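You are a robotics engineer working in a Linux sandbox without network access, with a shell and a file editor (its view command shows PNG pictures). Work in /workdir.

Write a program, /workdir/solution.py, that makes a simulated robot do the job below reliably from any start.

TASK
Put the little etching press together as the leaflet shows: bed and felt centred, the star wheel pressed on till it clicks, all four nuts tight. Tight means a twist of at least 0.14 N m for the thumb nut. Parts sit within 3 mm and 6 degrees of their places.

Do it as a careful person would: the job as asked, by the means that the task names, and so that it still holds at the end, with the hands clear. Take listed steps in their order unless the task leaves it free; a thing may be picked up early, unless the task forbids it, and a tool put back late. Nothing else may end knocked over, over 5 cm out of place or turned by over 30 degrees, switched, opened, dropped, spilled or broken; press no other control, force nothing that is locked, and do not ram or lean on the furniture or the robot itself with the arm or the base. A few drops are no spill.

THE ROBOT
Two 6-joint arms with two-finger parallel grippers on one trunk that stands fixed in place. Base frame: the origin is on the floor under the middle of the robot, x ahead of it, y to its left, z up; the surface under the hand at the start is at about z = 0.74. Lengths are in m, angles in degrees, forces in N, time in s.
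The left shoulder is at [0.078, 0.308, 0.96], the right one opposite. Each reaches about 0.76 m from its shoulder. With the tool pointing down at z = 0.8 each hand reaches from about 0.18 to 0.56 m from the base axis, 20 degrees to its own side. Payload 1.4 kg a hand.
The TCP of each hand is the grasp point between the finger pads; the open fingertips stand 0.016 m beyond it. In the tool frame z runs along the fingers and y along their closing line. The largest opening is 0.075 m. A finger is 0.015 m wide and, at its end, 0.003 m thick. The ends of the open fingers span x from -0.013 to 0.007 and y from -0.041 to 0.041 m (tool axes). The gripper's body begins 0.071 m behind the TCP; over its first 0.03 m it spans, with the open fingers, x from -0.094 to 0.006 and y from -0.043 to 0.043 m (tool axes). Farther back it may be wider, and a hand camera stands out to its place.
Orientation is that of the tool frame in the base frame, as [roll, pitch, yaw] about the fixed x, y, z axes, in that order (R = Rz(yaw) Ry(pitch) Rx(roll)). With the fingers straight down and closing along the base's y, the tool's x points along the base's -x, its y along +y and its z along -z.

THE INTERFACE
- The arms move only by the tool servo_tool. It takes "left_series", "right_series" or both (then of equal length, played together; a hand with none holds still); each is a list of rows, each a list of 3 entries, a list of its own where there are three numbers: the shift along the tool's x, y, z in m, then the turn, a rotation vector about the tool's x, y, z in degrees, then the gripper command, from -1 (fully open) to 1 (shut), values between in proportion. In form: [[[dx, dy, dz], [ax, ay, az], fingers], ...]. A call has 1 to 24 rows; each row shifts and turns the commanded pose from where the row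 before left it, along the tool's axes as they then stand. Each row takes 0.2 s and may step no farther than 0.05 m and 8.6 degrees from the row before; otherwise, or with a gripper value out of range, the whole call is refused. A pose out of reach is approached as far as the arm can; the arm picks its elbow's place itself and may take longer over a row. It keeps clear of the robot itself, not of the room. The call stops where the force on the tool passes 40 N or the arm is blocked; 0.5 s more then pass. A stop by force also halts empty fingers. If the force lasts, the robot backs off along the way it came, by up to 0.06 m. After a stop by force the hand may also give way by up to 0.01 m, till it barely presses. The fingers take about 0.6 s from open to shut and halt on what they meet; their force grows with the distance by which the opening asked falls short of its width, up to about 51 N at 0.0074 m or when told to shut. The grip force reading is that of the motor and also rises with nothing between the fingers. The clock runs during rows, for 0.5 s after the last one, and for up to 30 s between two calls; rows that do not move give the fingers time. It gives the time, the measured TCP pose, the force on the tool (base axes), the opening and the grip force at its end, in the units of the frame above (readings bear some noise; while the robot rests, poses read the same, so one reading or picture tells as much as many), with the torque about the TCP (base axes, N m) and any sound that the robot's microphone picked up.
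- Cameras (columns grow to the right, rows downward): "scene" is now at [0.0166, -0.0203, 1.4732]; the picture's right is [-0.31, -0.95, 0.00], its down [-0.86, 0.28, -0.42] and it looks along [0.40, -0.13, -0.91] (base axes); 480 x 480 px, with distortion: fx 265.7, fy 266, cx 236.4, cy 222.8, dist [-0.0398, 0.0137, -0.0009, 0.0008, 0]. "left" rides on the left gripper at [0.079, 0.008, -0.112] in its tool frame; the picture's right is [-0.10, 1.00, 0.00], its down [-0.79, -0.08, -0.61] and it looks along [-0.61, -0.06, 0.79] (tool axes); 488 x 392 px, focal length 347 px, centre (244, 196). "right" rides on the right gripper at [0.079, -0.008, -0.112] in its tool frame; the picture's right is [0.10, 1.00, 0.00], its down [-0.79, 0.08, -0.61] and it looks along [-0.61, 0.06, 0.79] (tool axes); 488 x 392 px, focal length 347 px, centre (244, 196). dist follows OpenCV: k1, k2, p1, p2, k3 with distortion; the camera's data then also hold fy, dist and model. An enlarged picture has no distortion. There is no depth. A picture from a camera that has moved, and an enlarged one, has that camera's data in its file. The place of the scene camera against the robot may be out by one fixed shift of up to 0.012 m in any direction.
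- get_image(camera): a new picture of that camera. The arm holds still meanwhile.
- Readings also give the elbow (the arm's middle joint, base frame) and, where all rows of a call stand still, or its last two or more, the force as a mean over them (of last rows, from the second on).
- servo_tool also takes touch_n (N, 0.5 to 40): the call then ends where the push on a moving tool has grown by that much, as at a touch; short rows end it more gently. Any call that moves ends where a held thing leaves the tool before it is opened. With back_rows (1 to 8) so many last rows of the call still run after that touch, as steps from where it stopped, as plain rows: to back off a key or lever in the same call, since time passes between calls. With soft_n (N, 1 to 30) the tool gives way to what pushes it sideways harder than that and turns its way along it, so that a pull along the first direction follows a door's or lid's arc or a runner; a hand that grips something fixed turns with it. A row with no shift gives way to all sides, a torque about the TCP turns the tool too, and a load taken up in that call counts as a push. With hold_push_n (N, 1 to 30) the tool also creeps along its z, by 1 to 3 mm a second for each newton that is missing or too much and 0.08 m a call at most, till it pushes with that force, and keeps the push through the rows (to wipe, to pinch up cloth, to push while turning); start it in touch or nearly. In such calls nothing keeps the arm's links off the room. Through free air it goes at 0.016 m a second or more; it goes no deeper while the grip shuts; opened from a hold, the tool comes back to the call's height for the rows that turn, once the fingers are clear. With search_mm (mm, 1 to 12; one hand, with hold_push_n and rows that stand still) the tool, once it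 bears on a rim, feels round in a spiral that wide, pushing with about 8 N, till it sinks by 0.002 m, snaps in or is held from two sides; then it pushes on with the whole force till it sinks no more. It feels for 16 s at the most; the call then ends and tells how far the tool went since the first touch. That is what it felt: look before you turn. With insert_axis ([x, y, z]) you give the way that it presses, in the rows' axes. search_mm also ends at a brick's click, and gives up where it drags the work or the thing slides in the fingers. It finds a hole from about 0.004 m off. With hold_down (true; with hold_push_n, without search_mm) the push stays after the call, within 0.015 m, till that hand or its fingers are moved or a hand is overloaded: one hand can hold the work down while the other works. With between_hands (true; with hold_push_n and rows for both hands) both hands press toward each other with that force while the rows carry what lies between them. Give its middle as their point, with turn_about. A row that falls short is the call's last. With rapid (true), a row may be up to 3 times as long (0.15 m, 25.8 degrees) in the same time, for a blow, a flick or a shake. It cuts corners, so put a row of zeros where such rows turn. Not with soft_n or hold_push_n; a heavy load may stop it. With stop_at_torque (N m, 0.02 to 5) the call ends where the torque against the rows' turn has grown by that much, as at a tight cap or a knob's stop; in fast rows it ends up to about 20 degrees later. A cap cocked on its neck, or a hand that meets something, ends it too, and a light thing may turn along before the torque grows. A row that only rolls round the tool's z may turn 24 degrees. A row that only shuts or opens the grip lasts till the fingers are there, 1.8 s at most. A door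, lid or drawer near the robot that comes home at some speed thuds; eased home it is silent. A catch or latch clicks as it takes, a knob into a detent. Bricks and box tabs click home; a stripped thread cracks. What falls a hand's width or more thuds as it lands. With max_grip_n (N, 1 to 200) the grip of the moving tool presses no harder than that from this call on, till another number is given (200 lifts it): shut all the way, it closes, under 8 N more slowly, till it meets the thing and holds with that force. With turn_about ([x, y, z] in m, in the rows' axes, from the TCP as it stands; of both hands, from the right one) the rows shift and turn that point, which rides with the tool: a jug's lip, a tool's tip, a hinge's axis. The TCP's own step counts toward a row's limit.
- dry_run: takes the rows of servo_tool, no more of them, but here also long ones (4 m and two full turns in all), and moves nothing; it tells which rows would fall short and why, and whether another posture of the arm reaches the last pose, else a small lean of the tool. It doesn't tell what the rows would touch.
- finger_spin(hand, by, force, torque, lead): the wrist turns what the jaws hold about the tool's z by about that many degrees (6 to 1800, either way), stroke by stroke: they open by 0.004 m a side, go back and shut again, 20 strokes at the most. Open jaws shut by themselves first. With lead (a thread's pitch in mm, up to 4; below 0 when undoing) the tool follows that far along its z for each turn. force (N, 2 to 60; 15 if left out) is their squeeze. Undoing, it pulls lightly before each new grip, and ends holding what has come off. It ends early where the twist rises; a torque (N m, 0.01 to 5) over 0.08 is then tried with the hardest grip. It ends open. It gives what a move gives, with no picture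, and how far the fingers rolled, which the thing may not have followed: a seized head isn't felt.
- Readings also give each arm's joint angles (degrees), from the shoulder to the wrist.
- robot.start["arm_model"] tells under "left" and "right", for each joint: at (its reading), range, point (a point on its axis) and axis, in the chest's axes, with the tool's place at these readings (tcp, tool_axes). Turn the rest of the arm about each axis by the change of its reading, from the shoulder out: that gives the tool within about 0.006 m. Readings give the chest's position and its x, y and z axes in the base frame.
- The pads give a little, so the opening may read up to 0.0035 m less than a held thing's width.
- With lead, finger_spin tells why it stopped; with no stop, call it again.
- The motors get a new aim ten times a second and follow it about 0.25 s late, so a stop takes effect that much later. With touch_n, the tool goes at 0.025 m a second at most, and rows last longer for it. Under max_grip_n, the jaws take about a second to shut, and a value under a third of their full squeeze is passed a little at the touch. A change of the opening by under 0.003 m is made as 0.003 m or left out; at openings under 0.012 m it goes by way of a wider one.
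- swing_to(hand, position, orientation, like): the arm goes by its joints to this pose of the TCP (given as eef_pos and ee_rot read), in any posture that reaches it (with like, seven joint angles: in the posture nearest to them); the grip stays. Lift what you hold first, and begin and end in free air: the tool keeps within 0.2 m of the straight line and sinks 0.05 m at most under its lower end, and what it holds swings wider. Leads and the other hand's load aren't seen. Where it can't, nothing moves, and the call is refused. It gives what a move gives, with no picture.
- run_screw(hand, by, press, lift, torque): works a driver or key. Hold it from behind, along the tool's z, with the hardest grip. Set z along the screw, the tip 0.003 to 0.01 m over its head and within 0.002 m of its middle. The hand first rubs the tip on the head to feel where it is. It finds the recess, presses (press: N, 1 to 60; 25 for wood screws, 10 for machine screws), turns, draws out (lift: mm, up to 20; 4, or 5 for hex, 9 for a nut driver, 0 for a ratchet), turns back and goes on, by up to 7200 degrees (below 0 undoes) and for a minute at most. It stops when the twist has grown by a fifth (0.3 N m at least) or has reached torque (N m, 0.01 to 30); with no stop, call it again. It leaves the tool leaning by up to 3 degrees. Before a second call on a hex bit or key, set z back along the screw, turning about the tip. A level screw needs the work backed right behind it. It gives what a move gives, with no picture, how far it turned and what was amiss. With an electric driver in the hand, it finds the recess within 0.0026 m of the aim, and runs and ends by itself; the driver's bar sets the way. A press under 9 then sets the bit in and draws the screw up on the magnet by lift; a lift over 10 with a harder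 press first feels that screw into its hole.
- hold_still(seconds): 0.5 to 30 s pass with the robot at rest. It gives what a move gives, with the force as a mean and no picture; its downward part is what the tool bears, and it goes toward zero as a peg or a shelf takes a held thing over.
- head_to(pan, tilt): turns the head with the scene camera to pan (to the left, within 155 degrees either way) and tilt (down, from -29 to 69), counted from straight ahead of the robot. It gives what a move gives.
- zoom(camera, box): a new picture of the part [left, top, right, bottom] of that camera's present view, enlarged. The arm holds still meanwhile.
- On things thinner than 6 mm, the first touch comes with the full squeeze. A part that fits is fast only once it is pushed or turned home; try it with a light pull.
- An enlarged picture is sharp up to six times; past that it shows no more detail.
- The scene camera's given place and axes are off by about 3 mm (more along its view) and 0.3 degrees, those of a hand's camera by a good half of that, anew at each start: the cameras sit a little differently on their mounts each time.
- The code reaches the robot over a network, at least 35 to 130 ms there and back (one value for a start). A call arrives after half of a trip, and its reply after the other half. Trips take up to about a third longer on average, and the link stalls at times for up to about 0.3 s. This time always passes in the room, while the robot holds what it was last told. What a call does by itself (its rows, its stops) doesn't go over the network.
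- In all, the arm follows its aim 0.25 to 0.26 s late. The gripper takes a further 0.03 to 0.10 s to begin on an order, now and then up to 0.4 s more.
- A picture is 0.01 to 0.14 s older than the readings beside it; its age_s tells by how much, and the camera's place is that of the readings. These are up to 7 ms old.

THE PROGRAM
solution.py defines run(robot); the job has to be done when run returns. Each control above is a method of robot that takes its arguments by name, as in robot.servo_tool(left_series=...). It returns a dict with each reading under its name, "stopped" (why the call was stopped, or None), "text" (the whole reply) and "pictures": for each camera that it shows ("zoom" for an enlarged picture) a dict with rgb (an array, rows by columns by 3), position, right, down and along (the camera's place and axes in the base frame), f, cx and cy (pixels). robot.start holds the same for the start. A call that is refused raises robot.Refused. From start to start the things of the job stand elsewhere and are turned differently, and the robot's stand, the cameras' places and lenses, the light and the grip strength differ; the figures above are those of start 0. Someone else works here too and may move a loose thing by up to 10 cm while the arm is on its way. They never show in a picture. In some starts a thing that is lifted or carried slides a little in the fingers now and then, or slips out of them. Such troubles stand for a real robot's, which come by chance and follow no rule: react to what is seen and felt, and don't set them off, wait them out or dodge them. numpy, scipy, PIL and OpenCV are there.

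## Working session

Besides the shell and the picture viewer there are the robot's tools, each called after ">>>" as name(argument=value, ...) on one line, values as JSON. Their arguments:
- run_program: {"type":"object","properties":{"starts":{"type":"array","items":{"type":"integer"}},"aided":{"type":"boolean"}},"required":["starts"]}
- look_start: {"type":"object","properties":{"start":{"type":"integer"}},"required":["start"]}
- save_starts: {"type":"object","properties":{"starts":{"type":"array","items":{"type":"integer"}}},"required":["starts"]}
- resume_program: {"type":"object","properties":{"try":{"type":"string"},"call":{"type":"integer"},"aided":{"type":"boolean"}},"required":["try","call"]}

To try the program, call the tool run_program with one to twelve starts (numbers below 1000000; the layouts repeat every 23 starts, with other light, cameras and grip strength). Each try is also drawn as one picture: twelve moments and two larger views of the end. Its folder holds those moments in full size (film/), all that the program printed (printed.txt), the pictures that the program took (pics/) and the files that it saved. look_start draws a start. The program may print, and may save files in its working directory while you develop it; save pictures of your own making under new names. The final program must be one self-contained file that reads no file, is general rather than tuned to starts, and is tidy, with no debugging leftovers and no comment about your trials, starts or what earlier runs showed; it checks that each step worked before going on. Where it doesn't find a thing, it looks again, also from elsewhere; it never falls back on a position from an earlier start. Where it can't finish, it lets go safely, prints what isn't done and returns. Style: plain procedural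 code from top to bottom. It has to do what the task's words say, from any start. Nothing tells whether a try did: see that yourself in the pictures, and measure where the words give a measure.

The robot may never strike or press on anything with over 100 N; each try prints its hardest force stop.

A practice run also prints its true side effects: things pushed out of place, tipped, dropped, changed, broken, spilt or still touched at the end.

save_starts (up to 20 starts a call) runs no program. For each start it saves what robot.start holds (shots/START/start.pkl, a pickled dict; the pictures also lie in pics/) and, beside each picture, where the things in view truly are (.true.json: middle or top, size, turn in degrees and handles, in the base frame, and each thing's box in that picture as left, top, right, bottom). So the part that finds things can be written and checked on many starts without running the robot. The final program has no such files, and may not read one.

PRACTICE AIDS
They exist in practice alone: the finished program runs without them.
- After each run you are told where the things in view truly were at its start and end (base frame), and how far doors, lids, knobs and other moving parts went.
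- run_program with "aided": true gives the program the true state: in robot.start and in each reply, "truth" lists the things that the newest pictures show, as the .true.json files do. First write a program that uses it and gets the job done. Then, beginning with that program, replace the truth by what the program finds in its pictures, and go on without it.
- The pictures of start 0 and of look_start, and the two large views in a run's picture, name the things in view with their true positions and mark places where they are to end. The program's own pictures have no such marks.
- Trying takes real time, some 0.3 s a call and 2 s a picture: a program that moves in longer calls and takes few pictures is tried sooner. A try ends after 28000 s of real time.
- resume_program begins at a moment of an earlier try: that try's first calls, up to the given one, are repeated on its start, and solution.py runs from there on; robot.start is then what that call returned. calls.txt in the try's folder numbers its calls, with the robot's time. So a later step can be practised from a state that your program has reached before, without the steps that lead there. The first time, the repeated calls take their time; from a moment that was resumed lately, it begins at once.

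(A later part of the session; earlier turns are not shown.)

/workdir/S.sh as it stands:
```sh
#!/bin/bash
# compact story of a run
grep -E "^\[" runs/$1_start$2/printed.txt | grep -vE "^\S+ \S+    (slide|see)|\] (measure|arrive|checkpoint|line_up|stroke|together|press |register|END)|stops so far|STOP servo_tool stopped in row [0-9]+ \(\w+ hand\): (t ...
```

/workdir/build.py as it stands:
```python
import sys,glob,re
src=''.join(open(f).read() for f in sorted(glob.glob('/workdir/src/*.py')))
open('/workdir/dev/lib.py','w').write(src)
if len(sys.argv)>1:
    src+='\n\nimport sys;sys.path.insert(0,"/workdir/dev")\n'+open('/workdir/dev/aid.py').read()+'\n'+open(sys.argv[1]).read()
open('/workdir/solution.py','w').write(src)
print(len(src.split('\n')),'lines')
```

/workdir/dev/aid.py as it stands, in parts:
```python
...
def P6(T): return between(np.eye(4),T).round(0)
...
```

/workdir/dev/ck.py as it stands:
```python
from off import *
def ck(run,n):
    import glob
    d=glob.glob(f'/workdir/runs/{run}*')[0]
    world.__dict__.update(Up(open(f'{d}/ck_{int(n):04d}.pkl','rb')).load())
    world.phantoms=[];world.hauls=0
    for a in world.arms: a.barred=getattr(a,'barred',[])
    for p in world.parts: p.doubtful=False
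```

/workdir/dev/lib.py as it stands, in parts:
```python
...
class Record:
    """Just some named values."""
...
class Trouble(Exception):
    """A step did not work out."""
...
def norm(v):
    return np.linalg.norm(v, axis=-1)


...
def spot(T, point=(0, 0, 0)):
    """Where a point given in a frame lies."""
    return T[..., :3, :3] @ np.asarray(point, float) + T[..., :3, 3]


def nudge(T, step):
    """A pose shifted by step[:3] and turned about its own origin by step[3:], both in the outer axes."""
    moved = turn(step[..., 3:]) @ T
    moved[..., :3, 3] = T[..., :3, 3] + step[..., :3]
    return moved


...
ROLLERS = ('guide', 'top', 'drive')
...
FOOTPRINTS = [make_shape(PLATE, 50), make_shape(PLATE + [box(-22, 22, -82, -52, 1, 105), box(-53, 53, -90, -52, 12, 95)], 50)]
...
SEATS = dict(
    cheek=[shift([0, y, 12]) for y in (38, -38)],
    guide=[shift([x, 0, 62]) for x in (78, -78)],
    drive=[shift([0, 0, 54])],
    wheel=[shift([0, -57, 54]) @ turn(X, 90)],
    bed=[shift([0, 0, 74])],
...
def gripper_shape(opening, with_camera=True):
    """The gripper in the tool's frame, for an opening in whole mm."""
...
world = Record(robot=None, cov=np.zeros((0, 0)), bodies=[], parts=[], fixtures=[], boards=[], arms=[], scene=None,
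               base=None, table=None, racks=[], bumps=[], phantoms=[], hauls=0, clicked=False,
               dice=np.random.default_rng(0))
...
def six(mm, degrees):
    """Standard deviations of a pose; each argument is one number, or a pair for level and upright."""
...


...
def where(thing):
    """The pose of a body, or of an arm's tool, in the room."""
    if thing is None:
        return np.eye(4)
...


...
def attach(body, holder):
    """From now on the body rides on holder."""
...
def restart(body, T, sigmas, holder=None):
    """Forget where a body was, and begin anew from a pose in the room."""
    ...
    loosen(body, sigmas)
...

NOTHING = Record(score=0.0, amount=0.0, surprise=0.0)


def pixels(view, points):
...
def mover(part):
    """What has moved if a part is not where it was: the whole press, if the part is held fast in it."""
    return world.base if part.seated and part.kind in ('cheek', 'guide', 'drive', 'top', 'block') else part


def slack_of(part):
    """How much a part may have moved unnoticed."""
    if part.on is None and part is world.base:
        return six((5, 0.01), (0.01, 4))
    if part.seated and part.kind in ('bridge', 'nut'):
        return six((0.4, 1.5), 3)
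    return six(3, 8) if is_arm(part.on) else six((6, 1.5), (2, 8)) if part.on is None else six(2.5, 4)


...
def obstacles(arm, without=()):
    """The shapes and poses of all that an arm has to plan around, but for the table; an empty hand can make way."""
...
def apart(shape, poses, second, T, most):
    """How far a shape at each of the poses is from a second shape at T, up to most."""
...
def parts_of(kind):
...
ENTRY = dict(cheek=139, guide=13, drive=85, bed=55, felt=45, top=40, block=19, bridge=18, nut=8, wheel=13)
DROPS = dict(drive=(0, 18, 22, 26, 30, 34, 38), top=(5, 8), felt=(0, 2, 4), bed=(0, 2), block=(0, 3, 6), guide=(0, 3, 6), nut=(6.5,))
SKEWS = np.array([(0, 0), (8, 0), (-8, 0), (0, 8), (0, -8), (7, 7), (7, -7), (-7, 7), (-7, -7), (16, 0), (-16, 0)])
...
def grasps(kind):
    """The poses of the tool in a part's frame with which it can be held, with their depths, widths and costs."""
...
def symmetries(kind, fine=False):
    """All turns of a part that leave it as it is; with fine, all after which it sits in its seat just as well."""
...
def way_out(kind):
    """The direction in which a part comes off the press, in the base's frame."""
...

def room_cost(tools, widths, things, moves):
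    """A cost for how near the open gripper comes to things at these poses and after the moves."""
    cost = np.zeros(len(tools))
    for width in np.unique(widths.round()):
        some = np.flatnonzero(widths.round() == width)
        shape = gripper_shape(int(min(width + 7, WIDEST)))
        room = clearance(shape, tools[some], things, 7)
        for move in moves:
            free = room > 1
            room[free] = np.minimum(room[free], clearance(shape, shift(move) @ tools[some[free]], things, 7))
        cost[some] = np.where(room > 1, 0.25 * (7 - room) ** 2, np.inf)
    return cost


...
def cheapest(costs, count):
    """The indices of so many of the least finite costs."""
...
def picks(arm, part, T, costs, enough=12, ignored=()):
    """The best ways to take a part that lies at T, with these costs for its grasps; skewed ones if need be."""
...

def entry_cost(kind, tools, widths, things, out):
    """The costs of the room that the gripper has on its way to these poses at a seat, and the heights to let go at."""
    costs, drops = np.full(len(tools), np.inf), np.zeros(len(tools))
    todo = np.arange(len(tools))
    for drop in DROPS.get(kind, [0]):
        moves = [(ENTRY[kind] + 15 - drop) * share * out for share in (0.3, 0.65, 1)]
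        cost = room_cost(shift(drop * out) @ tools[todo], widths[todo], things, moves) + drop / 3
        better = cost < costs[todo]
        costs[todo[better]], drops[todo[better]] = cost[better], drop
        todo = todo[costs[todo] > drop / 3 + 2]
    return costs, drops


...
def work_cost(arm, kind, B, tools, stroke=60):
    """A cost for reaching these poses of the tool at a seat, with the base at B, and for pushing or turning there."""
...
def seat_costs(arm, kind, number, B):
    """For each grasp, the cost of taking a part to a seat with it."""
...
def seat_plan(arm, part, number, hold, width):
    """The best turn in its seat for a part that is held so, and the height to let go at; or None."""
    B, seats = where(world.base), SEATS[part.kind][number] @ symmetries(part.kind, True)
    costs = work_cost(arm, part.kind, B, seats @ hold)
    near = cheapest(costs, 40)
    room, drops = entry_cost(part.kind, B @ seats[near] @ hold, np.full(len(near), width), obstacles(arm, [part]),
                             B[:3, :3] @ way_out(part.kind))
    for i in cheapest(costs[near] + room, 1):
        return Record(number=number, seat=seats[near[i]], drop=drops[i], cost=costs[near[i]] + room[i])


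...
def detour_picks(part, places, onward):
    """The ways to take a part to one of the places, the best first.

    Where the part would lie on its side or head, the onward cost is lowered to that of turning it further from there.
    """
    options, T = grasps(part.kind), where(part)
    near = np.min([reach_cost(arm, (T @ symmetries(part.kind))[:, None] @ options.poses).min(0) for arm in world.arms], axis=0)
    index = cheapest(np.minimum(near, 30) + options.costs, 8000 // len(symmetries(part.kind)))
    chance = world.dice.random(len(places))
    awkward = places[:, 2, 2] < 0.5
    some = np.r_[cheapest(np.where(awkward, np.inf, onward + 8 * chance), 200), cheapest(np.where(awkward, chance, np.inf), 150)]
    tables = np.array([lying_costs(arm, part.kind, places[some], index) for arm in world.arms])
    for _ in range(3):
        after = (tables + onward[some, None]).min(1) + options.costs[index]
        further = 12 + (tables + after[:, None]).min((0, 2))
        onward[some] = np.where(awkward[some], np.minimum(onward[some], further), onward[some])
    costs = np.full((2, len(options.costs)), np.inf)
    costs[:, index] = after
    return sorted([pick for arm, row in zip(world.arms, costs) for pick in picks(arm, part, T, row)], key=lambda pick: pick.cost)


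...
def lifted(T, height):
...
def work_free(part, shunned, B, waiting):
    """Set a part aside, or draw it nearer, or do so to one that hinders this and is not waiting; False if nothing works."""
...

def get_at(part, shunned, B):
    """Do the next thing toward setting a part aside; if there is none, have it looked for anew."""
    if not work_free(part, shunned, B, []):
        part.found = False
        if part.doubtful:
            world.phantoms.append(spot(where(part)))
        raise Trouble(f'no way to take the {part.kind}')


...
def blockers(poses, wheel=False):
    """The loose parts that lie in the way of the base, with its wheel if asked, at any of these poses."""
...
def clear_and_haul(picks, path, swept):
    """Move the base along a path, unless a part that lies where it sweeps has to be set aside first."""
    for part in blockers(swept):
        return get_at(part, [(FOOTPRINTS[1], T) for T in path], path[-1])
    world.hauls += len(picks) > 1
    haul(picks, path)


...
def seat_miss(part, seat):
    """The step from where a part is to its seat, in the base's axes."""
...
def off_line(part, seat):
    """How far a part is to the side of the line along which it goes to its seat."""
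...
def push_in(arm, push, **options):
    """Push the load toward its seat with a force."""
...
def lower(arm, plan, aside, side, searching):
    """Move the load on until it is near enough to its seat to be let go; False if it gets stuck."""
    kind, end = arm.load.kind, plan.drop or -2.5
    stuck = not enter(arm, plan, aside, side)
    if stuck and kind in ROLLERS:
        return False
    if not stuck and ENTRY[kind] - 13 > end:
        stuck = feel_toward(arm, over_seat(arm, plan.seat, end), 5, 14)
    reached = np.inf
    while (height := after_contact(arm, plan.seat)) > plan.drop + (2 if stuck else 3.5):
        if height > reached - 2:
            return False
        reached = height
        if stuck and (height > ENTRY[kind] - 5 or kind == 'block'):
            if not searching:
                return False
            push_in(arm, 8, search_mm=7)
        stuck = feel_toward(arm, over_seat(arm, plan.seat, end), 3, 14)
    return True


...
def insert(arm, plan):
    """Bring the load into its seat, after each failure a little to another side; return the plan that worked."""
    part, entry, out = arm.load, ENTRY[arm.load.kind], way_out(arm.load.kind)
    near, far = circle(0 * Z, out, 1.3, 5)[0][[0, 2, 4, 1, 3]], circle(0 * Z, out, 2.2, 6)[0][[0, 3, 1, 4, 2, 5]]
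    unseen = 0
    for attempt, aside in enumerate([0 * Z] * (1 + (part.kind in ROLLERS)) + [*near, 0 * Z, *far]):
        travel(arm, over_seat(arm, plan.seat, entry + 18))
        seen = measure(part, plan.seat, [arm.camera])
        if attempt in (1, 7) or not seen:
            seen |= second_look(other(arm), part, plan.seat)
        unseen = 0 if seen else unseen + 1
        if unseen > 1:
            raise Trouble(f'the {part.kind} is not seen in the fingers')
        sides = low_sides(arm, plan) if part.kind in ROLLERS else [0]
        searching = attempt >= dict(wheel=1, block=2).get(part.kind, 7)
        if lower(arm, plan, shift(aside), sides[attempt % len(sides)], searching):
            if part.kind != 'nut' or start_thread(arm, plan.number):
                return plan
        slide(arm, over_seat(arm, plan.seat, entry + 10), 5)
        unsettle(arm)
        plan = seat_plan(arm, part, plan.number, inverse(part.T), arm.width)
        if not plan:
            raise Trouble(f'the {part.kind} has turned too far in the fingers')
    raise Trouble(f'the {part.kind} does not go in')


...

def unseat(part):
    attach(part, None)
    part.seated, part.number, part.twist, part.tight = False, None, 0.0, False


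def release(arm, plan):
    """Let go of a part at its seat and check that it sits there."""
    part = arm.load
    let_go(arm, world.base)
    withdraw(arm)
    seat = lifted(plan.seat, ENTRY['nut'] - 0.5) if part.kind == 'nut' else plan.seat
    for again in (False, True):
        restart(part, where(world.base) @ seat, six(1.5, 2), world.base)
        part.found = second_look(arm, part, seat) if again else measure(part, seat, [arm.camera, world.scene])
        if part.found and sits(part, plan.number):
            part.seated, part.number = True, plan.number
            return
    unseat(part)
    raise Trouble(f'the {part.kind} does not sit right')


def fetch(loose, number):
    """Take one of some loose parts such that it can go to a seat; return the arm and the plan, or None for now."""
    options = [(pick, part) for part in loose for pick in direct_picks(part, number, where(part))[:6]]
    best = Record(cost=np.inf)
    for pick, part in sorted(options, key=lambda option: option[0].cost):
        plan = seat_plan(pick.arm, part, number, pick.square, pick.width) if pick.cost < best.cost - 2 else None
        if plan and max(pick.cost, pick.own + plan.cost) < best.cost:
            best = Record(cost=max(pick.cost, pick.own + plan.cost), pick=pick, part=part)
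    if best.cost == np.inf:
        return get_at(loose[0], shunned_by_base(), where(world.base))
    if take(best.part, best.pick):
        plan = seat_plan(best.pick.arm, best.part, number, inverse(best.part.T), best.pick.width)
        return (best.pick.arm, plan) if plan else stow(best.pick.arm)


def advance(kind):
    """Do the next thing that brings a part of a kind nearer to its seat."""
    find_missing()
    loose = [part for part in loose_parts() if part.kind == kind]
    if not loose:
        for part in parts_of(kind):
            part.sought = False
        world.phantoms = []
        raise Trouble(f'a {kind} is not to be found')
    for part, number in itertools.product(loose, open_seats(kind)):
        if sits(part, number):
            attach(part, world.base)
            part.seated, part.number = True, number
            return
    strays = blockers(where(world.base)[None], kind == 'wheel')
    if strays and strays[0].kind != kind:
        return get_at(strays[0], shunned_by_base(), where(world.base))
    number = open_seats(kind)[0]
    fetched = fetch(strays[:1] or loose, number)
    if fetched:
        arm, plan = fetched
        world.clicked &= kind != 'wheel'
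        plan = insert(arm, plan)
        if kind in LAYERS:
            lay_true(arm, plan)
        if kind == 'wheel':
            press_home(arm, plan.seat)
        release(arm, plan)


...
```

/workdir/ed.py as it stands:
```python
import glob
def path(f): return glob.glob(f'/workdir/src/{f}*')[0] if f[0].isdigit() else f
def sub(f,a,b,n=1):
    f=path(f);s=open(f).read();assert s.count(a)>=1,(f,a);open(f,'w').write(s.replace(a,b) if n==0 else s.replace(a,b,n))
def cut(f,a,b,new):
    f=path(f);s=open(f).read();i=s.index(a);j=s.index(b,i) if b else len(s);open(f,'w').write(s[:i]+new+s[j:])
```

```bash
cd /workdir && cat > /tmp/e1.py <<'E'
from ed import *
sub('72',"""    index = cheapest(np.minimum(near, 30) + options.costs, 8000 // len(symmetries(part.kind)))
""","""    index = cheapest(np.minimum(near, 30) + options.costs, 8000 // len(symmetries(part.kind)))
    index = np.unique([*index, *(pick.index for arm in world.arms for pick in picks(arm, part, T, options.costs, 40))])
""")
cut('75','def get_at(',None,'''def get_at(parts, shunned, B):
    """Do the next thing toward setting one of some parts aside; if there is none, have them looked for anew."""
    if not any(work_free(part, shunned, B, []) for part in parts):
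        world.phantoms += [spot(where(part)) for part in parts if part.doubtful]
        for part in parts:
            part.found = False
        raise Trouble(f'no way to take the {parts[0].kind}')
''')
sub('80',"""    for part in blockers(swept):
        return get_at(part, [(FOOTPRINTS[1], T) for T in path], path[-1])
""","""    if blockers(swept):
        return get_at(blockers(swept), [(FOOTPRINTS[1], T) for T in path], path[-1])
""")
sub('85',"get_at(loose[0], shunned","get_at(loose, shunned")
sub('85',"get_at(strays[0], shunned","get_at(strays[:1], shunned")
sub('50',"return world.base if part.seated and part.kind in ('cheek', 'guide', 'drive', 'top', 'block') else part","return world.base if part.seated and part.kind == 'cheek' else part")
sub('50',"""    if part.seated and part.kind in ('bridge', 'nut'):
        return six((0.4, 1.5), 3)
""","""    if part.seated and part.kind in ('bridge', 'nut', 'block'):
        return six((0.4, 1.5), 3)
    if part.seated and part.kind in ROLLERS:
        return 1.5 * ROLLER_PLAY
""")
sub('50',"NOTHING = Record(score=0.0, amount=0.0, surprise=0.0)\n","NOTHING = Record(score=0.0, amount=0.0, surprise=0.0)\nROLLER_PLAY = np.array([0.4, 1, 0.5, 0.3, 0.3, 0.35])\n")
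sub('85','''def unseat(part):''','''def note_seated(part, number):
    """Note that a part sits in a seat; a roller can then be off only along its shaft."""
    attach(part, world.base)
    part.seated, part.number = True, number
    if part.kind in ROLLERS:
        miss = seat_miss(part, SEATS[part.kind][number]) * [1, 0, 1, 1, 0, 1]
        restart(part, where(world.base) @ nudge(part.T, miss), ROLLER_PLAY, world.base)


def unseat(part):''')
sub('85','''            part.seated, part.number = True, plan.number
            return
''','''            return note_seated(part, plan.number)
''')
sub('85','''            attach(part, world.base)
            part.seated, part.number = True, number
            return
''','''            return note_seated(part, number)
''')
sub('70',"block=(0, 3, 6)","block=(0, 2)")
sub('85',"""plan.drop + (2 if stuck else 3.5):""","""plan.drop + (2 if stuck else 2.5 if kind == 'block' else 3.5):""")
sub('85',"""            if not searching:
                return False
            push_in(arm, 8, search_mm=7)
""","""            if not searching or off_line(arm.load, plan.seat) > 4 or norm(seat_miss(arm.load, plan.seat)[3:]) > 8:
                return False
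            push_in(arm, 8, search_mm=7)
            if off_line(arm.load, plan.seat) > 7:
                return False
""")
sub('85',"[0 * Z] * (1 + (part.kind in ROLLERS))","[0 * Z] * (1 + (part.kind in ROLLERS + ('wheel',)))")
sub('85',"dict(wheel=1, block=2)","dict(wheel=2, block=2)")
E
python3 /tmp/e1.py && python3 build.py dev/x_go.py && cd dev && (timeout 550 python3 plan3.py 040_start62:116 0 1 2 > /tmp/p_a.txt 2>&1 & timeout 550 python3 plan3.py 3 4 5 6 > /tmp/p_b.txt 2>&1; wait; cat /tmp/p_a.txt /tmp/p_b.txt)
```

```text
3417 lines
040_start62:116 [506.  29.   9.] | guide:l15 | PUT[480. 436. 180.] | guide:l12 | PUT[480. 436. 180.] | guide:l12 | PUT[480. 436. 180.] | guide:l12 | PUT[480. 436. 180.] | guide:l12 | PUT[480. 436. 180.] | guide:l12 | PUT[480. 436. 180.] | guide:l12 | PUT[480. 436. 180.] | guide:l12 | PUT[480. 436. 180.] | guide:l12 | PUT[480. 436. 180.] | guide:l12 | PUT[480. 436. 180.] | guide:l12 | PUT[480. 436. 180.] | guide:l12 | PUT[480. 436. 180.] | guide:l12 | PUT[480. 436. 180.] | guide:l12 | PUT[480. 436. 180.] | guide:l12 | PUT[480. 436. 180.] | TROUBLE no headway with the guide 78s

0 [ 382. -158.   -4.] | MOVE[356. -80.   0.] | J83 | cheek:l1>1 | cheek:l3>1 | guide:r8>2 | guide:l5>0 | drive:r17>15d38 | wheel:r6>5 | bed:r19>3d2 | felt:r10>6 | top:r4>2d5 | block:r1>0 | block:l3>1 | bridge:l8>4 | bridge:l9>5 | nut:r5>2d6 | nut:l8>4d6 | nut:l5>2d6 | nut:l8>3d6 47s

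1 [ 460. -133. -164.] | MOVE[ 362.  -70. -165.] | J96 | cheek:l3>1 | cheek:l1>1 | guide:l5>0 | guide:r11>1 | drive:r29>22d38 | wheel:r21>15 | bed:r5>2 | felt:r11>8 | top:r4>2d5 | block:l2>2 | block:l2>1 | bridge:l9>5 | bridge:l8>4 | nut:r4>2d6 | nut:l5>2d6 | nut:r11>4d6 | nut:l6>3d6 15s

2 [561.  10.  54.] | MOVE[464.  50.  15.] | J113 | cheek:l3>1 | cheek:l3>1 | guide:l15>2 | guide:l5>0 | drive:r17>15d38 | wheel:r6>5 | felt:r35 | PUT[ 480. -512.   30.] | HOOK bed r24 lean40 [] [ 623. -256. -122.] | bed:r8>2 | felt:r20>4d4 | top:r5>3d5 | block:l2>1 | block:l3>2d2 | bridge:l10>4 | bridge:l11>5 | nut:l6>3d6 | nut:l11>4d6 | nut:l5>2d6 | nut:l8>3d6 13s

3 [512. 103. -76.] | MOVE[422. 100. -75.] | J128 | cheek:l3>1 | cheek:l3>1 | guide:l11>0 | guide:l5>0 | drive:r19>17d38 | wheel:l37>14 | felt:r34 | PUT[ 444. -428.   60.] | HOOK bed r24 lean40 [] [ 624. -151. -116.] | bed:r8>2 | felt:r20>3d4 | top:r5>3d5 | block:l2>1 | block:l24>14d2 | bridge:l10>4 | bridge:l11>5 | nut:l7>4d6 | nut:l5>2d6 | nut:l17 | PUT[420. 364. 165.] | nut:l5>2d6 | nut:l17 | PUT[480. 448. 135.] | nut:l4>2d6 93s

4 [ 582.   60. -132.] | MOVE[ 422.   60. -105.] | J104 | cheek:l3>1 | cheek:l3>1 | guide:l9>0 | guide:l5>0 | drive:r17>15d38 | wheel:r25>16 | felt:r35 | PUT[ 456. -380.    0.] | HOOK bed r24 lean40 [] [ 623. -197. -124.] | bed:r8>2 | felt:r20>4d4 | top:r5>3d5 | block:l2>0 | block:l1>0 | bridge:l10>4 | bridge:l8>6 | nut:l8>3d6 | nut:l5>2d6 | nut:l8>5d6 | nut:l5>3d6 13s

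5 [ 474. -120.   30.] | MOVE[362. -60.  15.] | J85 | cheek:l1>1 | cheek:l2>1 | guide:r11>1 | guide:l5>0 | drive:r17>15d38 | wheel:r7>5 | bed:r6>3 | felt:r12>8 | top:r4>2d5 | block:l2>1 | block:l2>1 | bridge:l8>4 | bridge:l9>5 | nut:l5>3d6 | nut:r5>3d6 | nut:l5>2d6 | nut:l8>3d6 9s

6 [539. -57. -84.] | MOVE[ 422.  -40. -105.] | J132 | cheek:l3>1 | cheek:l3>1 | guide:l14>1 | guide:l6>0 | drive:r17>15d38 | wheel:r32>22 | felt:r35 | PUT[ 480. -500. -150.] | HOOK bed r24 lean40 [] [ 623. -324.  -58.] | bed:r8>2 | felt:r20>4d4 | top:r4>2d5 | block:l6>3 | block:l2>1 | bridge:l17>5 | bridge:l17>4 | nut:l8>5d6 | nut:l8>3d6 | nut:l11>4d6 | nut:l32 | PUT[420. 412.  12.] | nut:l12 | PUT[516. 160.  75.] | nut:l6>3d6 35s
```

```bash
cd /workdir && ./S.sh 040 62 | head -70 | cut -c1-200
```

```text
[29 t51] [[22.4 22.4 ]
[29 t51] better_stances [([512., 30., 30.]), array([512., 50., 15.])] 
[42 t113] grip base left True cost 4.7 open 10.1 hold [-84. -35. 62. 0. 150. -0.] lean 30 
[52 t128] haul miss [ 3.7 -4.2 -0.2 0. -0. -2. ] 
[52 t128] better_stances [] 
[62 t147] grip cheek left True cost 4.1 open 32.3 hold [-23. 8. 107. 98. 98. -45.] lean 52 
[76 t168] enter True side 0 miss [ 0.4 1.1 -128.3 -0. 0.1 0.2] 
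[80 t175] lower True drop 0.0 miss [ 0.1 -0. 0.8 -0.6 -0.5 -0.3] 
[85 t180] release 0 [('cheek', ([-0.9, 0.7, -0. , 0.2, -0. , 0.3]))] 
[94 t194] grip cheek left True cost 14.4 open 32.1 hold [-23. 11. 114. 98. 98. -45.] lean 52 
[107 t213] enter True side 0 miss [ -0.2 2.2 -127.4 0.2 0.2 0.1] 
[111 t220] lower True drop 0.0 miss [-0.4 0.1 -0.7 -0.4 -0.2 -0. ] 
[116 t224] release 1 [('cheek', ([-1.2, 0.8, -0.4, 0.2, 0.3, -0.5]))] 
[116 t224] set_aside False guide [555. 179. 756. -1. -0. 89.] 
[127 t247] grip bridge left True cost 26.1 open 15.0 hold [ -1. 3. 14. 0. 178. -25.] lean 16 
[130 t252] STOP stopped in row 6 (left hand): the held thing left the tool
[130 t252] TROUBLE the bridge slipped out of the left hand 
[134 t259] follow_base False [506. 29. 744. -0. 0. 9.] 
[134 t259] set_aside False guide [555. 179. 756. -1. -0. 89.] 
[144 t280] grip nut left True cost 8.6 open 22.6 hold [ -0. -0. 16. -69. 166. 0.] lean 1 
[155 t297] put_down [ 504. 520. 747. -0. -0. -120.] 
[155 t297] set_aside True nut [ 505. 519. 747. 0. 1. -120.] cpu4
[155 t297] set_aside False guide [555. 179. 756. -1. -0. 89.] 
[165 t317] grip guide left True cost 19.9 open 12.7 hold [ 0. 3. 12. 122. 122. -11.] lean 9 
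[175 t330] put_down [492. 436. 747. 0. 0. 180.] 
[175 t330] set_aside True guide [ 492. 437. 747. 0. -2. -180.] 
[175 t330] set_aside False guide [555. 179. 756. -1. -0. 89.] 
[175 t330] set_aside False bridge [653. 243. 758. -0. -0. 94.] 
[186 t353] draw_nearer True bridge [641. 236. 754. 2. 1. 138.] 
[190 t361] follow_base False [506. 28. 744. -0. 0. 9.] 
[190 t361] set_aside False guide [555. 179. 756. -1. -0. 89.] 
[194 t372] grip nut left False cost 9.4 open 29.1 hold [ 1. 1. 16. 65. -158. 6.] lean 20 
[194 t372] set_aside True nut [435. 225. 749. -1. -21. 11.] cpu4
[194 t372] set_aside False guide [555. 179. 756. -1. -0. 89.] 
[203 t388] grip nut left True cost 9.0 open 22.6 hold [ 1. 1. 16. 65. -158. 6.] lean 16 
[213 t403] put_down [456. 592. 747. 0. 0. 90.] 
[213 t403] set_aside True nut [455. 591. 747. 1. -0. 90.] cpu4
[222 t416] grip guide left True cost 23.1 open 12.5 hold [ 0. 28. 12. 104. 104. -38.] lean 40 
[235 t440] creep None [ 0.5 -1.1 0.8 0.5 -0.5 -0.3] F [-6.44 1.3 0.2 ] 
[237 t440] enter True side 0 miss [ 0.2 -0.3 -5.6 0.2 0. -0.1] 
[239 t440] lower True drop 6.0 miss [ 0.7 0.2 -6.4 0.3 0. -0.4] 
[244 t445] release 0 [('guide', ([-1. , -0.3, 0.2, -0.5, 0. , 0. ]))] 
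[257 t468] grip guide left True cost 9.1 open 12.3 hold [ 0. 2. 15. 122. 122. -11.] lean 9 
[271 t492] creep None [ 1. 0.9 -1.2 0.3 -0.3 -0. ] F [-4. 2.7 -0.1] 
[273 t492] enter True side 1 miss [ 0.2 -0.3 -0.9 -0.2 0. -0.1] 
[276 t494] lower True drop 0.0 miss [-0.2 -0.8 0.1 -1.3 0. -0.1] 
[281 t497] release 1 [('guide', ([ 0.3, -0.7, -0.3, -1.8, 0. , -0.2]))] 
[293 t526] grip drive right True cost 17.6 open 29.3 hold [ 0. -11. 12. -122. 122. 11.] lean 11 
[307 t552] creep None [-1.3 -0.1 -0.3 -0. 0.3 0. ] F [ 4.3 5.5 -2.8] 
[309 t552] enter True side 1 miss [ 1.2 -0.1 -69.2 0.1 0. -0.4] 
[319 t560] lower True drop 34.0 miss [ -0.3 1.4 -34.1 0.1 0. -0.1] cpu4
[325 t566] release 0 [('drive', ([0.3, 1.1, 0.3, 1.5, 0. , 1. ]))] 
[335 t586] grip wheel right True cost 7.8 open 20.3 hold [ 5. 5. 31. 144. 60. -53.] lean 41 
[348 t607] enter True side 0 miss [-0.1 0.9 -0.5 -0.3 0. -0. ] 
[354 t610] lower True drop 0.0 miss [-0.1 2.4 -0.6 0.2 0. 0.3] 
[370 t636] hold_down True F [-7.24 2.79 19.99] 
[375 t642] TEXT heard: snap
[386 t660] release 0 [('wheel', ([-0.5, 0.7, -1.8, -0.1, 0. , -0.1]))] 
[386 t660] set_aside False bed [ 706. -267. 761. -0. -0. 88.] 
[397 t678] draw_nearer True bed [ 689. -267. 763. -0. 3. 102.] 
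[401 t686] follow_base False [506. 30. 744. 0. 0. 9.] 
[401 t686] set_aside False bed [ 698. -271. 758. -0. 0. 100.] 
[413 t706] draw_nearer True bed [ 679. -271. 762. 2. 1. 86.] 
[417 t714] follow_base False [506. 30. 744. 0. 0. 8.] 
[417 t714] set_aside False bed [ 686. -271. 758. -0. -0. 88.] 
[417 t714] draw_nearer False bed [ 686. -271. 758. -0. -0. 88.] 
[417 t714] set_aside False bed [ 686. -271. 758. -0. -0. 88.] 
[417 t714] set_aside False felt [ 623. -295. 759. -0. 0. 88.] 
[417 t714] draw_nearer False felt [ 623. -295. 759. -0. 0. 88.] 
[417 t714] set_aside False felt [ 623. -295. 759. -0. 0. 88.] 
```

```bash
cd /workdir/dev && cat > t10.py <<'E'
from plan3 import *
from ck import ck
ck('040_start62',116)
arm=world.arms[0];B=where(world.base)
print(P6(B),[P6(s) for s in SEATS['guide']])
for n in (0,1):
  for arm in world.arms:
    c=seat_costs(arm,'guide',n,B);o=grasps('guide');print(n,arm.name,np.isfinite(c).sum(),np.sort(c)[:8].round())
arm=world.arms[0];c=seat_costs(arm,'guide',0,B);g=parts_of('guide')[0]
for i in cheapest(c,8):
    hold=o.poses[i];seats=SEATS['guide'][0]@symmetries('guide',True)
    w=work_cost(arm,'guide',B,seats@hold);near=cheapest(w,40)
    print(P6(hold),round(c[i]),len(near),seat_plan(arm,g,0,hold,14))
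    for k in near[:3]:
        T=B@seats[k]@hold
        print('   ',round(w[k]),[[ (round(float(apart(gripper_shape(21),lifted(T,h)[None],s,M,9)[0]),1)) for s,M in obstacles(arm,[g])][:3] for h in (0,6,20)])
E
python3 t10.py
```

```text
[506.  29. 744.  -0.   0.   9.] [array([78.,  0., 62.,  0.,  0.,  0.]), array([-78.,   0.,  62.,   0.,   0.,   0.])]
0 left 5 [11. 12. 14. 16. 18. inf inf inf]
0 right 0 [inf inf inf inf inf inf inf inf]
1 left 167 [0. 0. 0. 0. 0. 0. 1. 1.]
1 right 188 [0. 0. 0. 0. 0. 0. 1. 1.]
[  0.  29.   7.  98.  98. -45.] 11 9 None
    2 [[1.0, 2.0, 9.0], [1.0, 4.0, 9.0], [7.0, 8.0, 9.0]]
    2 [[-6.0, -5.0, 9.0], [-6.0, -4.0, 9.0], [-2.0, 0.0, 9.0]]
    2 [[-6.0, -5.0, 9.0], [-6.0, -5.0, 9.0], [-5.0, -5.0, 9.0]]
[  0.  27.   3.  98.  98. -45.] 12 9 None
    2 [[1.0, 0.0, 9.0], [1.0, 1.0, 9.0], [7.0, 6.0, 9.0]]
    2 [[-5.0, -5.0, 9.0], [-6.0, -5.0, 9.0], [-2.0, -1.0, 9.0]]
    2 [[-6.0, -5.0, 9.0], [-6.0, -6.0, 9.0], [-6.0, -5.0, 9.0]]
[  0.  27.   9. 104. 104. -38.] 14 8 None
    1 [[-7.0, -4.0, 9.0], [-5.0, -4.0, 9.0], [-4.0, -1.0, 9.0]]
    2 [[-9.0, -6.0, 9.0], [-6.0, -5.0, 9.0], [-6.0, -6.0, 9.0]]
    2 [[-9.0, -7.0, 9.0], [-7.0, -5.0, 9.0], [-4.0, -5.0, 9.0]]
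[  0.  30.  10.  98.  98. -45.] 16 8 None
    2 [[1.0, 3.0, 9.0], [1.0, 6.0, 9.0], [8.0, 9.0, 9.0]]
    2 [[-6.0, -5.0, 9.0], [-4.0, -2.0, 9.0], [-1.0, 0.0, 9.0]]
    2 [[-6.0, -6.0, 9.0], [-6.0, -6.0, 9.0], [-5.0, -6.0, 9.0]]
[  0.  28.  12. 104. 104. -38.] 18 8 None
    1 [[-5.0, -4.0, 9.0], [-4.0, -5.0, 9.0], [-2.0, 0.0, 9.0]]
    2 [[-7.0, -6.0, 9.0], [-5.0, -6.0, 9.0], [-6.0, -6.0, 9.0]]
    2 [[-8.0, -6.0, 9.0], [-5.0, -5.0, 9.0], [-5.0, -6.0, 9.0]]
```

```bash
cd /workdir && cat > /tmp/e1.py <<'E'
from ed import *
sub('70','def room_cost(tools, widths, things, moves):\n    """A cost for how near the open gripper comes to things at these poses and after the moves."""',
 'def room_cost(tools, widths, things, moves, least=1):\n    """A cost for how near the open gripper comes to things at these poses and after the moves; infinite under least."""')
sub('70',"free = room > 1\n","free = room > least\n")
sub('70',"np.where(room > 1, 0.25 * (7 - room) ** 2, np.inf)","np.where(room > least, 0.25 * (7 - room) ** 2, np.inf)")
sub('70',"def entry_cost(kind, tools, widths, things, out):","def entry_cost(kind, tools, widths, things, out, least=1):")
sub('70',"widths[todo], things, moves) + drop / 3","widths[todo], things, moves, least) + drop / 3")
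sub('70',"B[:3, :3] @ way_out(part.kind))\n    for i in cheapest(costs[near] + room, 1)","B[:3, :3] @ way_out(part.kind), 0)\n    for i in cheapest(costs[near] + room, 1)")
E
python3 /tmp/e1.py && python3 build.py dev/x_go.py && cd dev && (timeout 560 python3 plan3.py 040_start62:116 7 8 9 10 11 12 13 > /tmp/p_a.txt 2>&1 & timeout 560 python3 plan3.py 14 15 16 17 18 19 > /tmp/p_b.txt 2>&1; wait; cat /tmp/p_a.txt /tmp/p_b.txt)
```

```text
3417 lines
040_start62:116 [506.  29.   9.] | guide:l25>12 | guide:l7>0 | drive:r18>14d34 | wheel:r8>6 | HOOK felt r26 lean30 [] [ 608. -291.   64.] | felt:r36 | PUT[ 528. -464.  -90.] | HOOK bed r31 lean40 [] [ 673. -252.   47.] | bed:r10>1 | felt:r21>4d4 | top:r5>3d5 | block:l2>1d2 | block:l5>2 | bridge:l20>4 | TROUBLE no way to take the bridge 59s

7 [ 506. -112.   97.] | MOVE[404. -30.   0.] | J109 | cheek:l1>1 | cheek:l3>1 | guide:r14>1 | guide:l5>0 | drive:r17>15d38 | wheel:r6>5 | bed:r20>7 | felt:r13>4d4 | top:r4>2d5 | block:l2>1 | block:l21>5d2 | bridge:l8>4 | bridge:l9>5 | nut:l8>3d6 | nut:r8>3d6 | nut:l5>2d6 | nut:l8>3d6 22s

8 [531. -78. -10.] | MOVE[ 422.  -40. -105.] | J124 | cheek:l3>1 | cheek:l3>1 | guide:l14>1 | guide:l6>0 | drive:r17>15d38 | wheel:r32>22 | felt:r34 | PUT[ 432. -620. -120.] | HOOK bed r24 lean40 [] [ 607. -294. -121.] | bed:r8>2 | felt:r20>4d4 | top:r4>2d5 | block:l3>2 | block:l3>1 | bridge:l10>5 | bridge:l10>4 | nut:r11>4d6 | nut:l7>3d6 | nut:l11>4d6 | nut:l6>3d6 13s

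9 [552.  27.  90.] | MOVE[464.  70.  30.] | J109 | cheek:l3>1 | cheek:l3>1 | guide:l12>1 | guide:l5>0 | drive:r17>15d38 | wheel:r9>7 | felt:r35 | PUT[ 456. -488.    0.] | HOOK bed r24 lean40 [] [ 623. -206. -122.] | bed:r8>2 | felt:r20>4d4 | top:r5>3d5 | block:l2>1 | block:l3>1 | bridge:l10>4 | bridge:l12>1 | nut:l5>3d6 | nut:l11>4d6 | nut:l5>2d6 | nut:l14 | PUT[420. 304. 105.] | nut:l8>3d6 24s

10 [ 543.  -53. -102.] | MOVE[ 422.  -50. -105.] | J124 | cheek:l3>1 | cheek:l3>1 | guide:l15>2 | guide:l7>0 | drive:r17>15d38 | wheel:r33>23 | felt:r35 | PUT[ 432. -608.   60.] | HOOK bed r24 lean40 [] [ 623. -324.  -58.] | bed:r8>2 | felt:r20>4d4 | top:r4>2d5 | block:l4>1 | block:l2>1d2 | bridge:l10>5 | bridge:l10>1 | nut:r11>4d6 | nut:l8>3d6 | nut:l11>4d6 | nut:l6>3d6 15s

11 [551.  45.  74.] | MOVE[464.  70.  30.] | J111 | cheek:l3>1 | cheek:l3>1 | guide:l12>1 | guide:l5>0 | drive:r17>15d38 | wheel:r9>7 | felt:r35 | PUT[ 540. -428. -120.] | HOOK bed r24 lean40 [] [ 623. -206. -122.] | bed:r8>2 | felt:r20>4d4 | top:r5>3d5 | block:l2>1 | block:l3>1 | bridge:l9>0 | bridge:l11>5 | nut:l5>3d6 | nut:l11>4d6 | nut:l5>2d6 | nut:l14 | PUT[432. 316. 105.] | nut:l8>3d6 26s

12 [ 457. -108. -142.] | MOVE[ 362.  -90. -165.] | J100 | cheek:l3>1 | cheek:l1>1 | guide:l6>1 | guide:r10>1 | drive:r22>20d38 | wheel:r15>11 | bed:r4>1 | felt:r10>7 | top:r4>2d5 | block:l3>2 | block:l2>1 | bridge:l11>6 | bridge:l10>3 | nut:r4>2d6 | nut:l5>3d6 | nut:r11>4d6 | nut:l8>3d6 11s

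13 [535. -55. -80.] | MOVE[410. -10.  15.] | J95 | cheek:l1>1 | cheek:l2>1 | guide:l14>1 | guide:l5>0 | drive:r17>15d38 | wheel:r6>5 | bed:r33>10d2 | felt:r13>4d4 | top:r4>2d5 | block:l2>1 | block:l3>1 | bridge:l8>4 | TROUBLE no way to take the bridge 12s

14 [ 572.  -61. -155.] | MOVE[ 422.  -40. -105.] | J123 | cheek:l3>1 | cheek:l3>1 | guide:l14>1 | guide:l6>0 | drive:r17>15d38 | wheel:r32>22 | felt:r34 | PUT[ 420. -584.   90.] | HOOK bed r24 lean40 [] [ 617. -318.  -56.] | bed:r8>2 | felt:r20>4d4 | top:r4>2d5 | block:l3>2 | block:l2>1d2 | bridge:l10>5 | bridge:l8>4 | nut:r11>4d6 | nut:l8>3d6 | nut:l11>4d6 | nut:l6>3d6 75s

15 [ 577.   11. -169.] | PULL[ 489.   31. -169.] | MOVE[422.  50. -75.] | J110 | cheek:l3>1 | cheek:l3>1 | guide:l14>1 | guide:l5>0 | drive:r17>15d38 | wheel:r41 | PUT[ 420. -440.   30.] | wheel:r41 | PUT[ 420. -440.   30.] | wheel:r41 | PUT[ 420. -440.   30.] | wheel:r41 | PUT[ 420. -440.   30.] | wheel:r41 | PUT[ 420. -440.   30.] | wheel:r41 | PUT[ 420. -440.   30.] | wheel:r41 | PUT[ 420. -440.   30.] | wheel:r41 | PUT[ 420. -440.   30.] | wheel:r41 | PUT[ 420. -440.   30.] | wheel:r41 | PUT[ 420. -440.   30.] | TROUBLE no headway with the wheel 22s

16 [548.  50.   7.] | J229 | cheek:l5>2 | cheek:l9 | PUT[ 516. -116.  180.] | cheek:r5>2 | guide:l15 | PUT[528. 448.  30.] | guide:l12 | PUT[528. 448.  30.] | guide:l12 | PUT[528. 448.  30.] | guide:l12 | PUT[528. 448.  30.] | guide:l12 | PUT[528. 448.  30.] | guide:l12 | PUT[528. 448.  30.] | guide:l12 | PUT[528. 448.  30.] | guide:l12 | PUT[528. 448.  30.] | guide:l12 | PUT[528. 448.  30.] | guide:l12 | PUT[528. 448.  30.] | guide:l12 | PUT[528. 448.  30.] | guide:l12 | PUT[528. 448.  30.] | guide:l12 | PUT[528. 448.  30.] | guide:l12 | PUT[528. 448.  30.] | guide:l12 | PUT[528. 448.  30.] | TROUBLE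 no headway with the guide 69s

17 [ 485. -162.    0.] | MOVE[404. -40.   0.] | J102 | cheek:l1>1 | cheek:l3>1 | guide:r14>1 | guide:l5>0 | drive:r17>15d38 | wheel:r6>5 | felt:r34 | PUT[ 420. -548.    0.] | HOOK bed r24 lean40 [] [ 580. -370.  -66.] | bed:r9>3 | felt:r20>4d4 | top:r4>2d5 | block:l2>1 | block:l3>1 | bridge:l8>4 | bridge:l9>5 | nut:l6>3d6 | nut:r8>3d6 | nut:l5>2d6 | nut:l8>3d6 13s

18 [ 543.   80. -179.] | PULL[ 460.  115. -179.] | MOVE[ 422.   60. -105.] | J104 | cheek:l3>1 | cheek:l3>1 | guide:l9>0 | guide:l5>0 | drive:r17>15d38 | wheel:r25>16 | felt:r34 | PUT[ 504. -464.   60.] | HOOK bed r24 lean40 [] [ 620. -205. -123.] | bed:r8>2 | felt:r20>4d4 | top:r5>3d5 | block:l2>0 | block:l1>0 | bridge:l10>4 | bridge:l8>6 | nut:l6>3d6 | nut:l5>2d6 | nut:l8>5d6 | nut:l5>3d6 11s

19 [ 514.   97. -103.] | MOVE[422. 100. -75.] | J105 | cheek:l3>1 | cheek:l3>1 | guide:l11>0 | guide:l5>0 | drive:r19>17d38 | wheel:l24>14 | felt:r33 | PUT[ 504. -476.   60.] | HOOK bed r24 lean40 [] [ 613. -148. -113.] | bed:r8>2 | felt:r20>3d4 | top:r5>3d5 | block:l2>1 | block:l2>1 | bridge:l10>4 | bridge:l11>5 | nut:l7>4d6 | nut:l5>2d6 | nut:l5>2d6 | nut:l4>2d6 8s
```

```bash
cd /workdir/dev && sed -n 1,40p plan.py; cat off.py; ls ../shots
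```

```text
from off import *
from col import truth_pose
import json,glob
def truths(s):
    T={}
    for f in glob.glob(f'/workdir/shots/{s}/pics/*.true.json'):
        d=json.load(open(f))
        for t in (d if isinstance(d,list) else d.get('things',d)): T[t['name'],tuple(t['centre'])]=t
    return list(T.values())
STAND={0:(0,0)}
for v,ks in {(0,50):(1,5,12),(50,50):(7,17),(50,100):(13,),(100,100):(6,8,10,14),(100,150):(2,),(150,150):(16,),(100,200):(4,9,11,15,18),(100,250):(3,19)}.items():
    for k in ks: STAND[k]=v
NOM=dict(base=[(420,-150,744,0)],cheek=[(555,60,749,90),(555,170,749,90)],guide=[(400,28,756,90),(400,80,756,90)],drive=[(382,-327,764,-90)],wheel=[(335,-480,749,45)],bed=[(552,-415,762,90)],felt=[(470,-440,759.5,90)],top=[(385,-389,764,90)],block=[(381,218,763,144),(395,140,763,90)],bridge=[(475,60,762,90),(475,170,762,90)],nut=[(297,223,756,0),(295,171,756,0),(438,120,756,0),(330,60,756,0)])
def scene(s):
    reset();st=pickle.load(open('/workdir/shots/0/start.pkl','rb'))
    class R: start=st
    wake(R)
    for a in world.arms:
        a.read=solve(a,shift([200,500*a.side,1010])@pointing(40*a.side,10));a.tool=forward(a,a.read)
    d=np.r_[STAND[s],0];world.d=d
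    for c in ((440,110),(445,-410)): world.boards.append(add_body(shift(np.r_[c,TABLE]+d),six(1,1),shape=make_shape([box(-150,150,-120,120,0,9)],4)))
    world.fixtures.append(Record(shape=make_shape([box(630,1000,-420,30,740,1020)],50),T=shift(d),on=None,found=True))
    world.rim=np.array([[245,-900,740],[245,700,740],[1000,700,740],[1000,-900,740.]])+d;world.table=ConvexHull(world.rim[:,:2]).equations
    ts=truths(s);guessed=[]
    for k,noms in NOM.items():
        mine=[t for t in ts if NAMES.get(t['name'])==k];poses=[]
        for t in mine:
            T=truth_pose(t)
            if k in('block','nut') and t['tilt']>20: T=grounded(SHAPES[k],T@turn(X,90))
            poses.append(T)
        for n in sorted(noms,key=lambda n:-min([norm(spot(T)-n[:3]-d) for T in poses],default=0)):
            if len(poses)<len(noms): poses.append(shift(n[:3]+d)@turn(Z,n[3]));guessed.append(k)
        for T in poses: world.parts.append(add_body(T,six(1,1),kind=k,shape=SHAPES[k],found=True,seated=False,number=None,sought=False));world.base=world.parts[0]
    world.base=world.parts[0];world.racks=[(p.shape,where(p)) for p in world.parts if p.kind in RACKED];return guessed
def sim(s):
    g=scene(s);t0=time.time();o=[f'{P6(where(world.base))[[0,1,5]]}']
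    places=stances();costs=job_costs(places);best=cheapest(costs,3);o.append('best '+' '.join(f'{P6(places[i])[[0,1,5]]}{costs[i]:.0f}' for i in best))
    for _ in range(5):
        goals=better_stances(places,costs,0)
        if not len(goals): break
from lib import *
exec(open('/workdir/dev/aid.py').read())
import lib
def reset():
    world.cov=np.zeros((0,0))
    for k in ('bodies','parts','fixtures','boards','arms'): setattr(world,k,[])
    world.base=None
def load(s,run='009'):
    st,tiles,truth,reply,wide=pickle.load(open(f'/workdir/runs/{run}_start{s}/cap.pkl','rb'))
    reset()
    class R: start=st
    wake(R);note_reply(reply)
    T={}
    for tl in truth:
        for t in tl or []: T[(t['name'],tuple(t['centre']))]=t
    return tiles,list(T.values()),wide
def mosaic(tiles,f=1200):
    spans=np.array([[(np.array(c)-[t['cx'],t['cy']])/t['f']*f for c in ([0,0],t['rgb'].shape[1::-1])] for t in tiles])
    low=np.floor(spans[:,0].min(0));size=np.ceil(spans[:,1].max(0)-low).astype(int)
    rgb=np.zeros((size[1],size[0],3),np.uint8)
    for t,(a,b) in zip(tiles,spans-low):
        k=f/t['f'];i,j=np.ceil(a+2).astype(int),np.floor(b-2).astype(int)
        M=np.array([[k,0,0],[0,k,0]]);M[:,2]=a-i+0.5*k-0.5
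        rgb[i[1]:j[1],i[0]:j[0]]=cv2.warpAffine(t['rgb'],M,tuple(map(int,j-i)),flags=cv2.INTER_CUBIC,borderMode=cv2.BORDER_REPLICATE)
    return make_view(world.scene,rgb,f,-low)
if __name__=='__main__':
    ims=[]
    for s in (3,16):
        tiles,truth,wide=load(s);v=mosaic(tiles);print(v.size,[round(t['f']) for t in tiles],[t['name'] for t in truth]);ims.append(cv2.resize(v.rgb,None,fx=.65,fy=.65,interpolation=cv2.INTER_AREA))
    sheet(ims,'/tmp/a.png',1)
0
1
10
11
12
13
14
15
16
17
18
19
2
3
4
5
6
7
8
9
```

>>> save_starts(starts=[20,21,22])

```text
shots/20: start.pkl, pics/000_scene.true.json, pics/000_right.true.json, pics/000_left.true.json
shots/21: start.pkl, pics/000_scene.true.json, pics/000_right.true.json, pics/000_left.true.json
shots/22: start.pkl, pics/000_scene.true.json, pics/000_right.true.json, pics/000_left.true.json
```

```bash
cd /workdir/runs && for d in 0[2-4]*; do f=$(ls $d/ck_*.pkl 2>/dev/null | head -1); [ -n "$f" ] && echo "$(( ${d##*start} % 23 )) $d $(basename $f)"; done | sort -n | awk '{a[$1]=a[$1]" "$2":"substr($3,4,4)} END{for(k in a) print k,a[k]}' | sort -n
```

```text
0  020_start0:0043 025_start0:0054 028_start0:0033 029_start0:0033 030_start0:0032 031_start0:0032 033_start0:0032 034_start0:0032 037_start23:0029 039_start23:0029
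1  031_start1:0030 038_start24:0031
2  034_start2:0033
3  038_start26:0031 040_start49:0028
4  034_start4:0036
5  034_start5:0031
6  034_start6:0030
7  037_start30:0031
8  034_start8:0028
9  033_start9:0035 034_start9:0035
10  038_start33:0031
11  038_start34:0034 039_start34:0034
12  031_start12:0030 033_start12:0030
13  033_start13:0032 040_start36:0033
14  040_start37:0029
15  034_start15:0028
16  038_start39:0033 040_start62:0029
17  033_start17:0029
18  037_start18:0029
19  038_start42:0033 040_start65:0034
20  037_start20:0028 040_start43:0032
21  037_start21:0029
22  037_start22:0030
```

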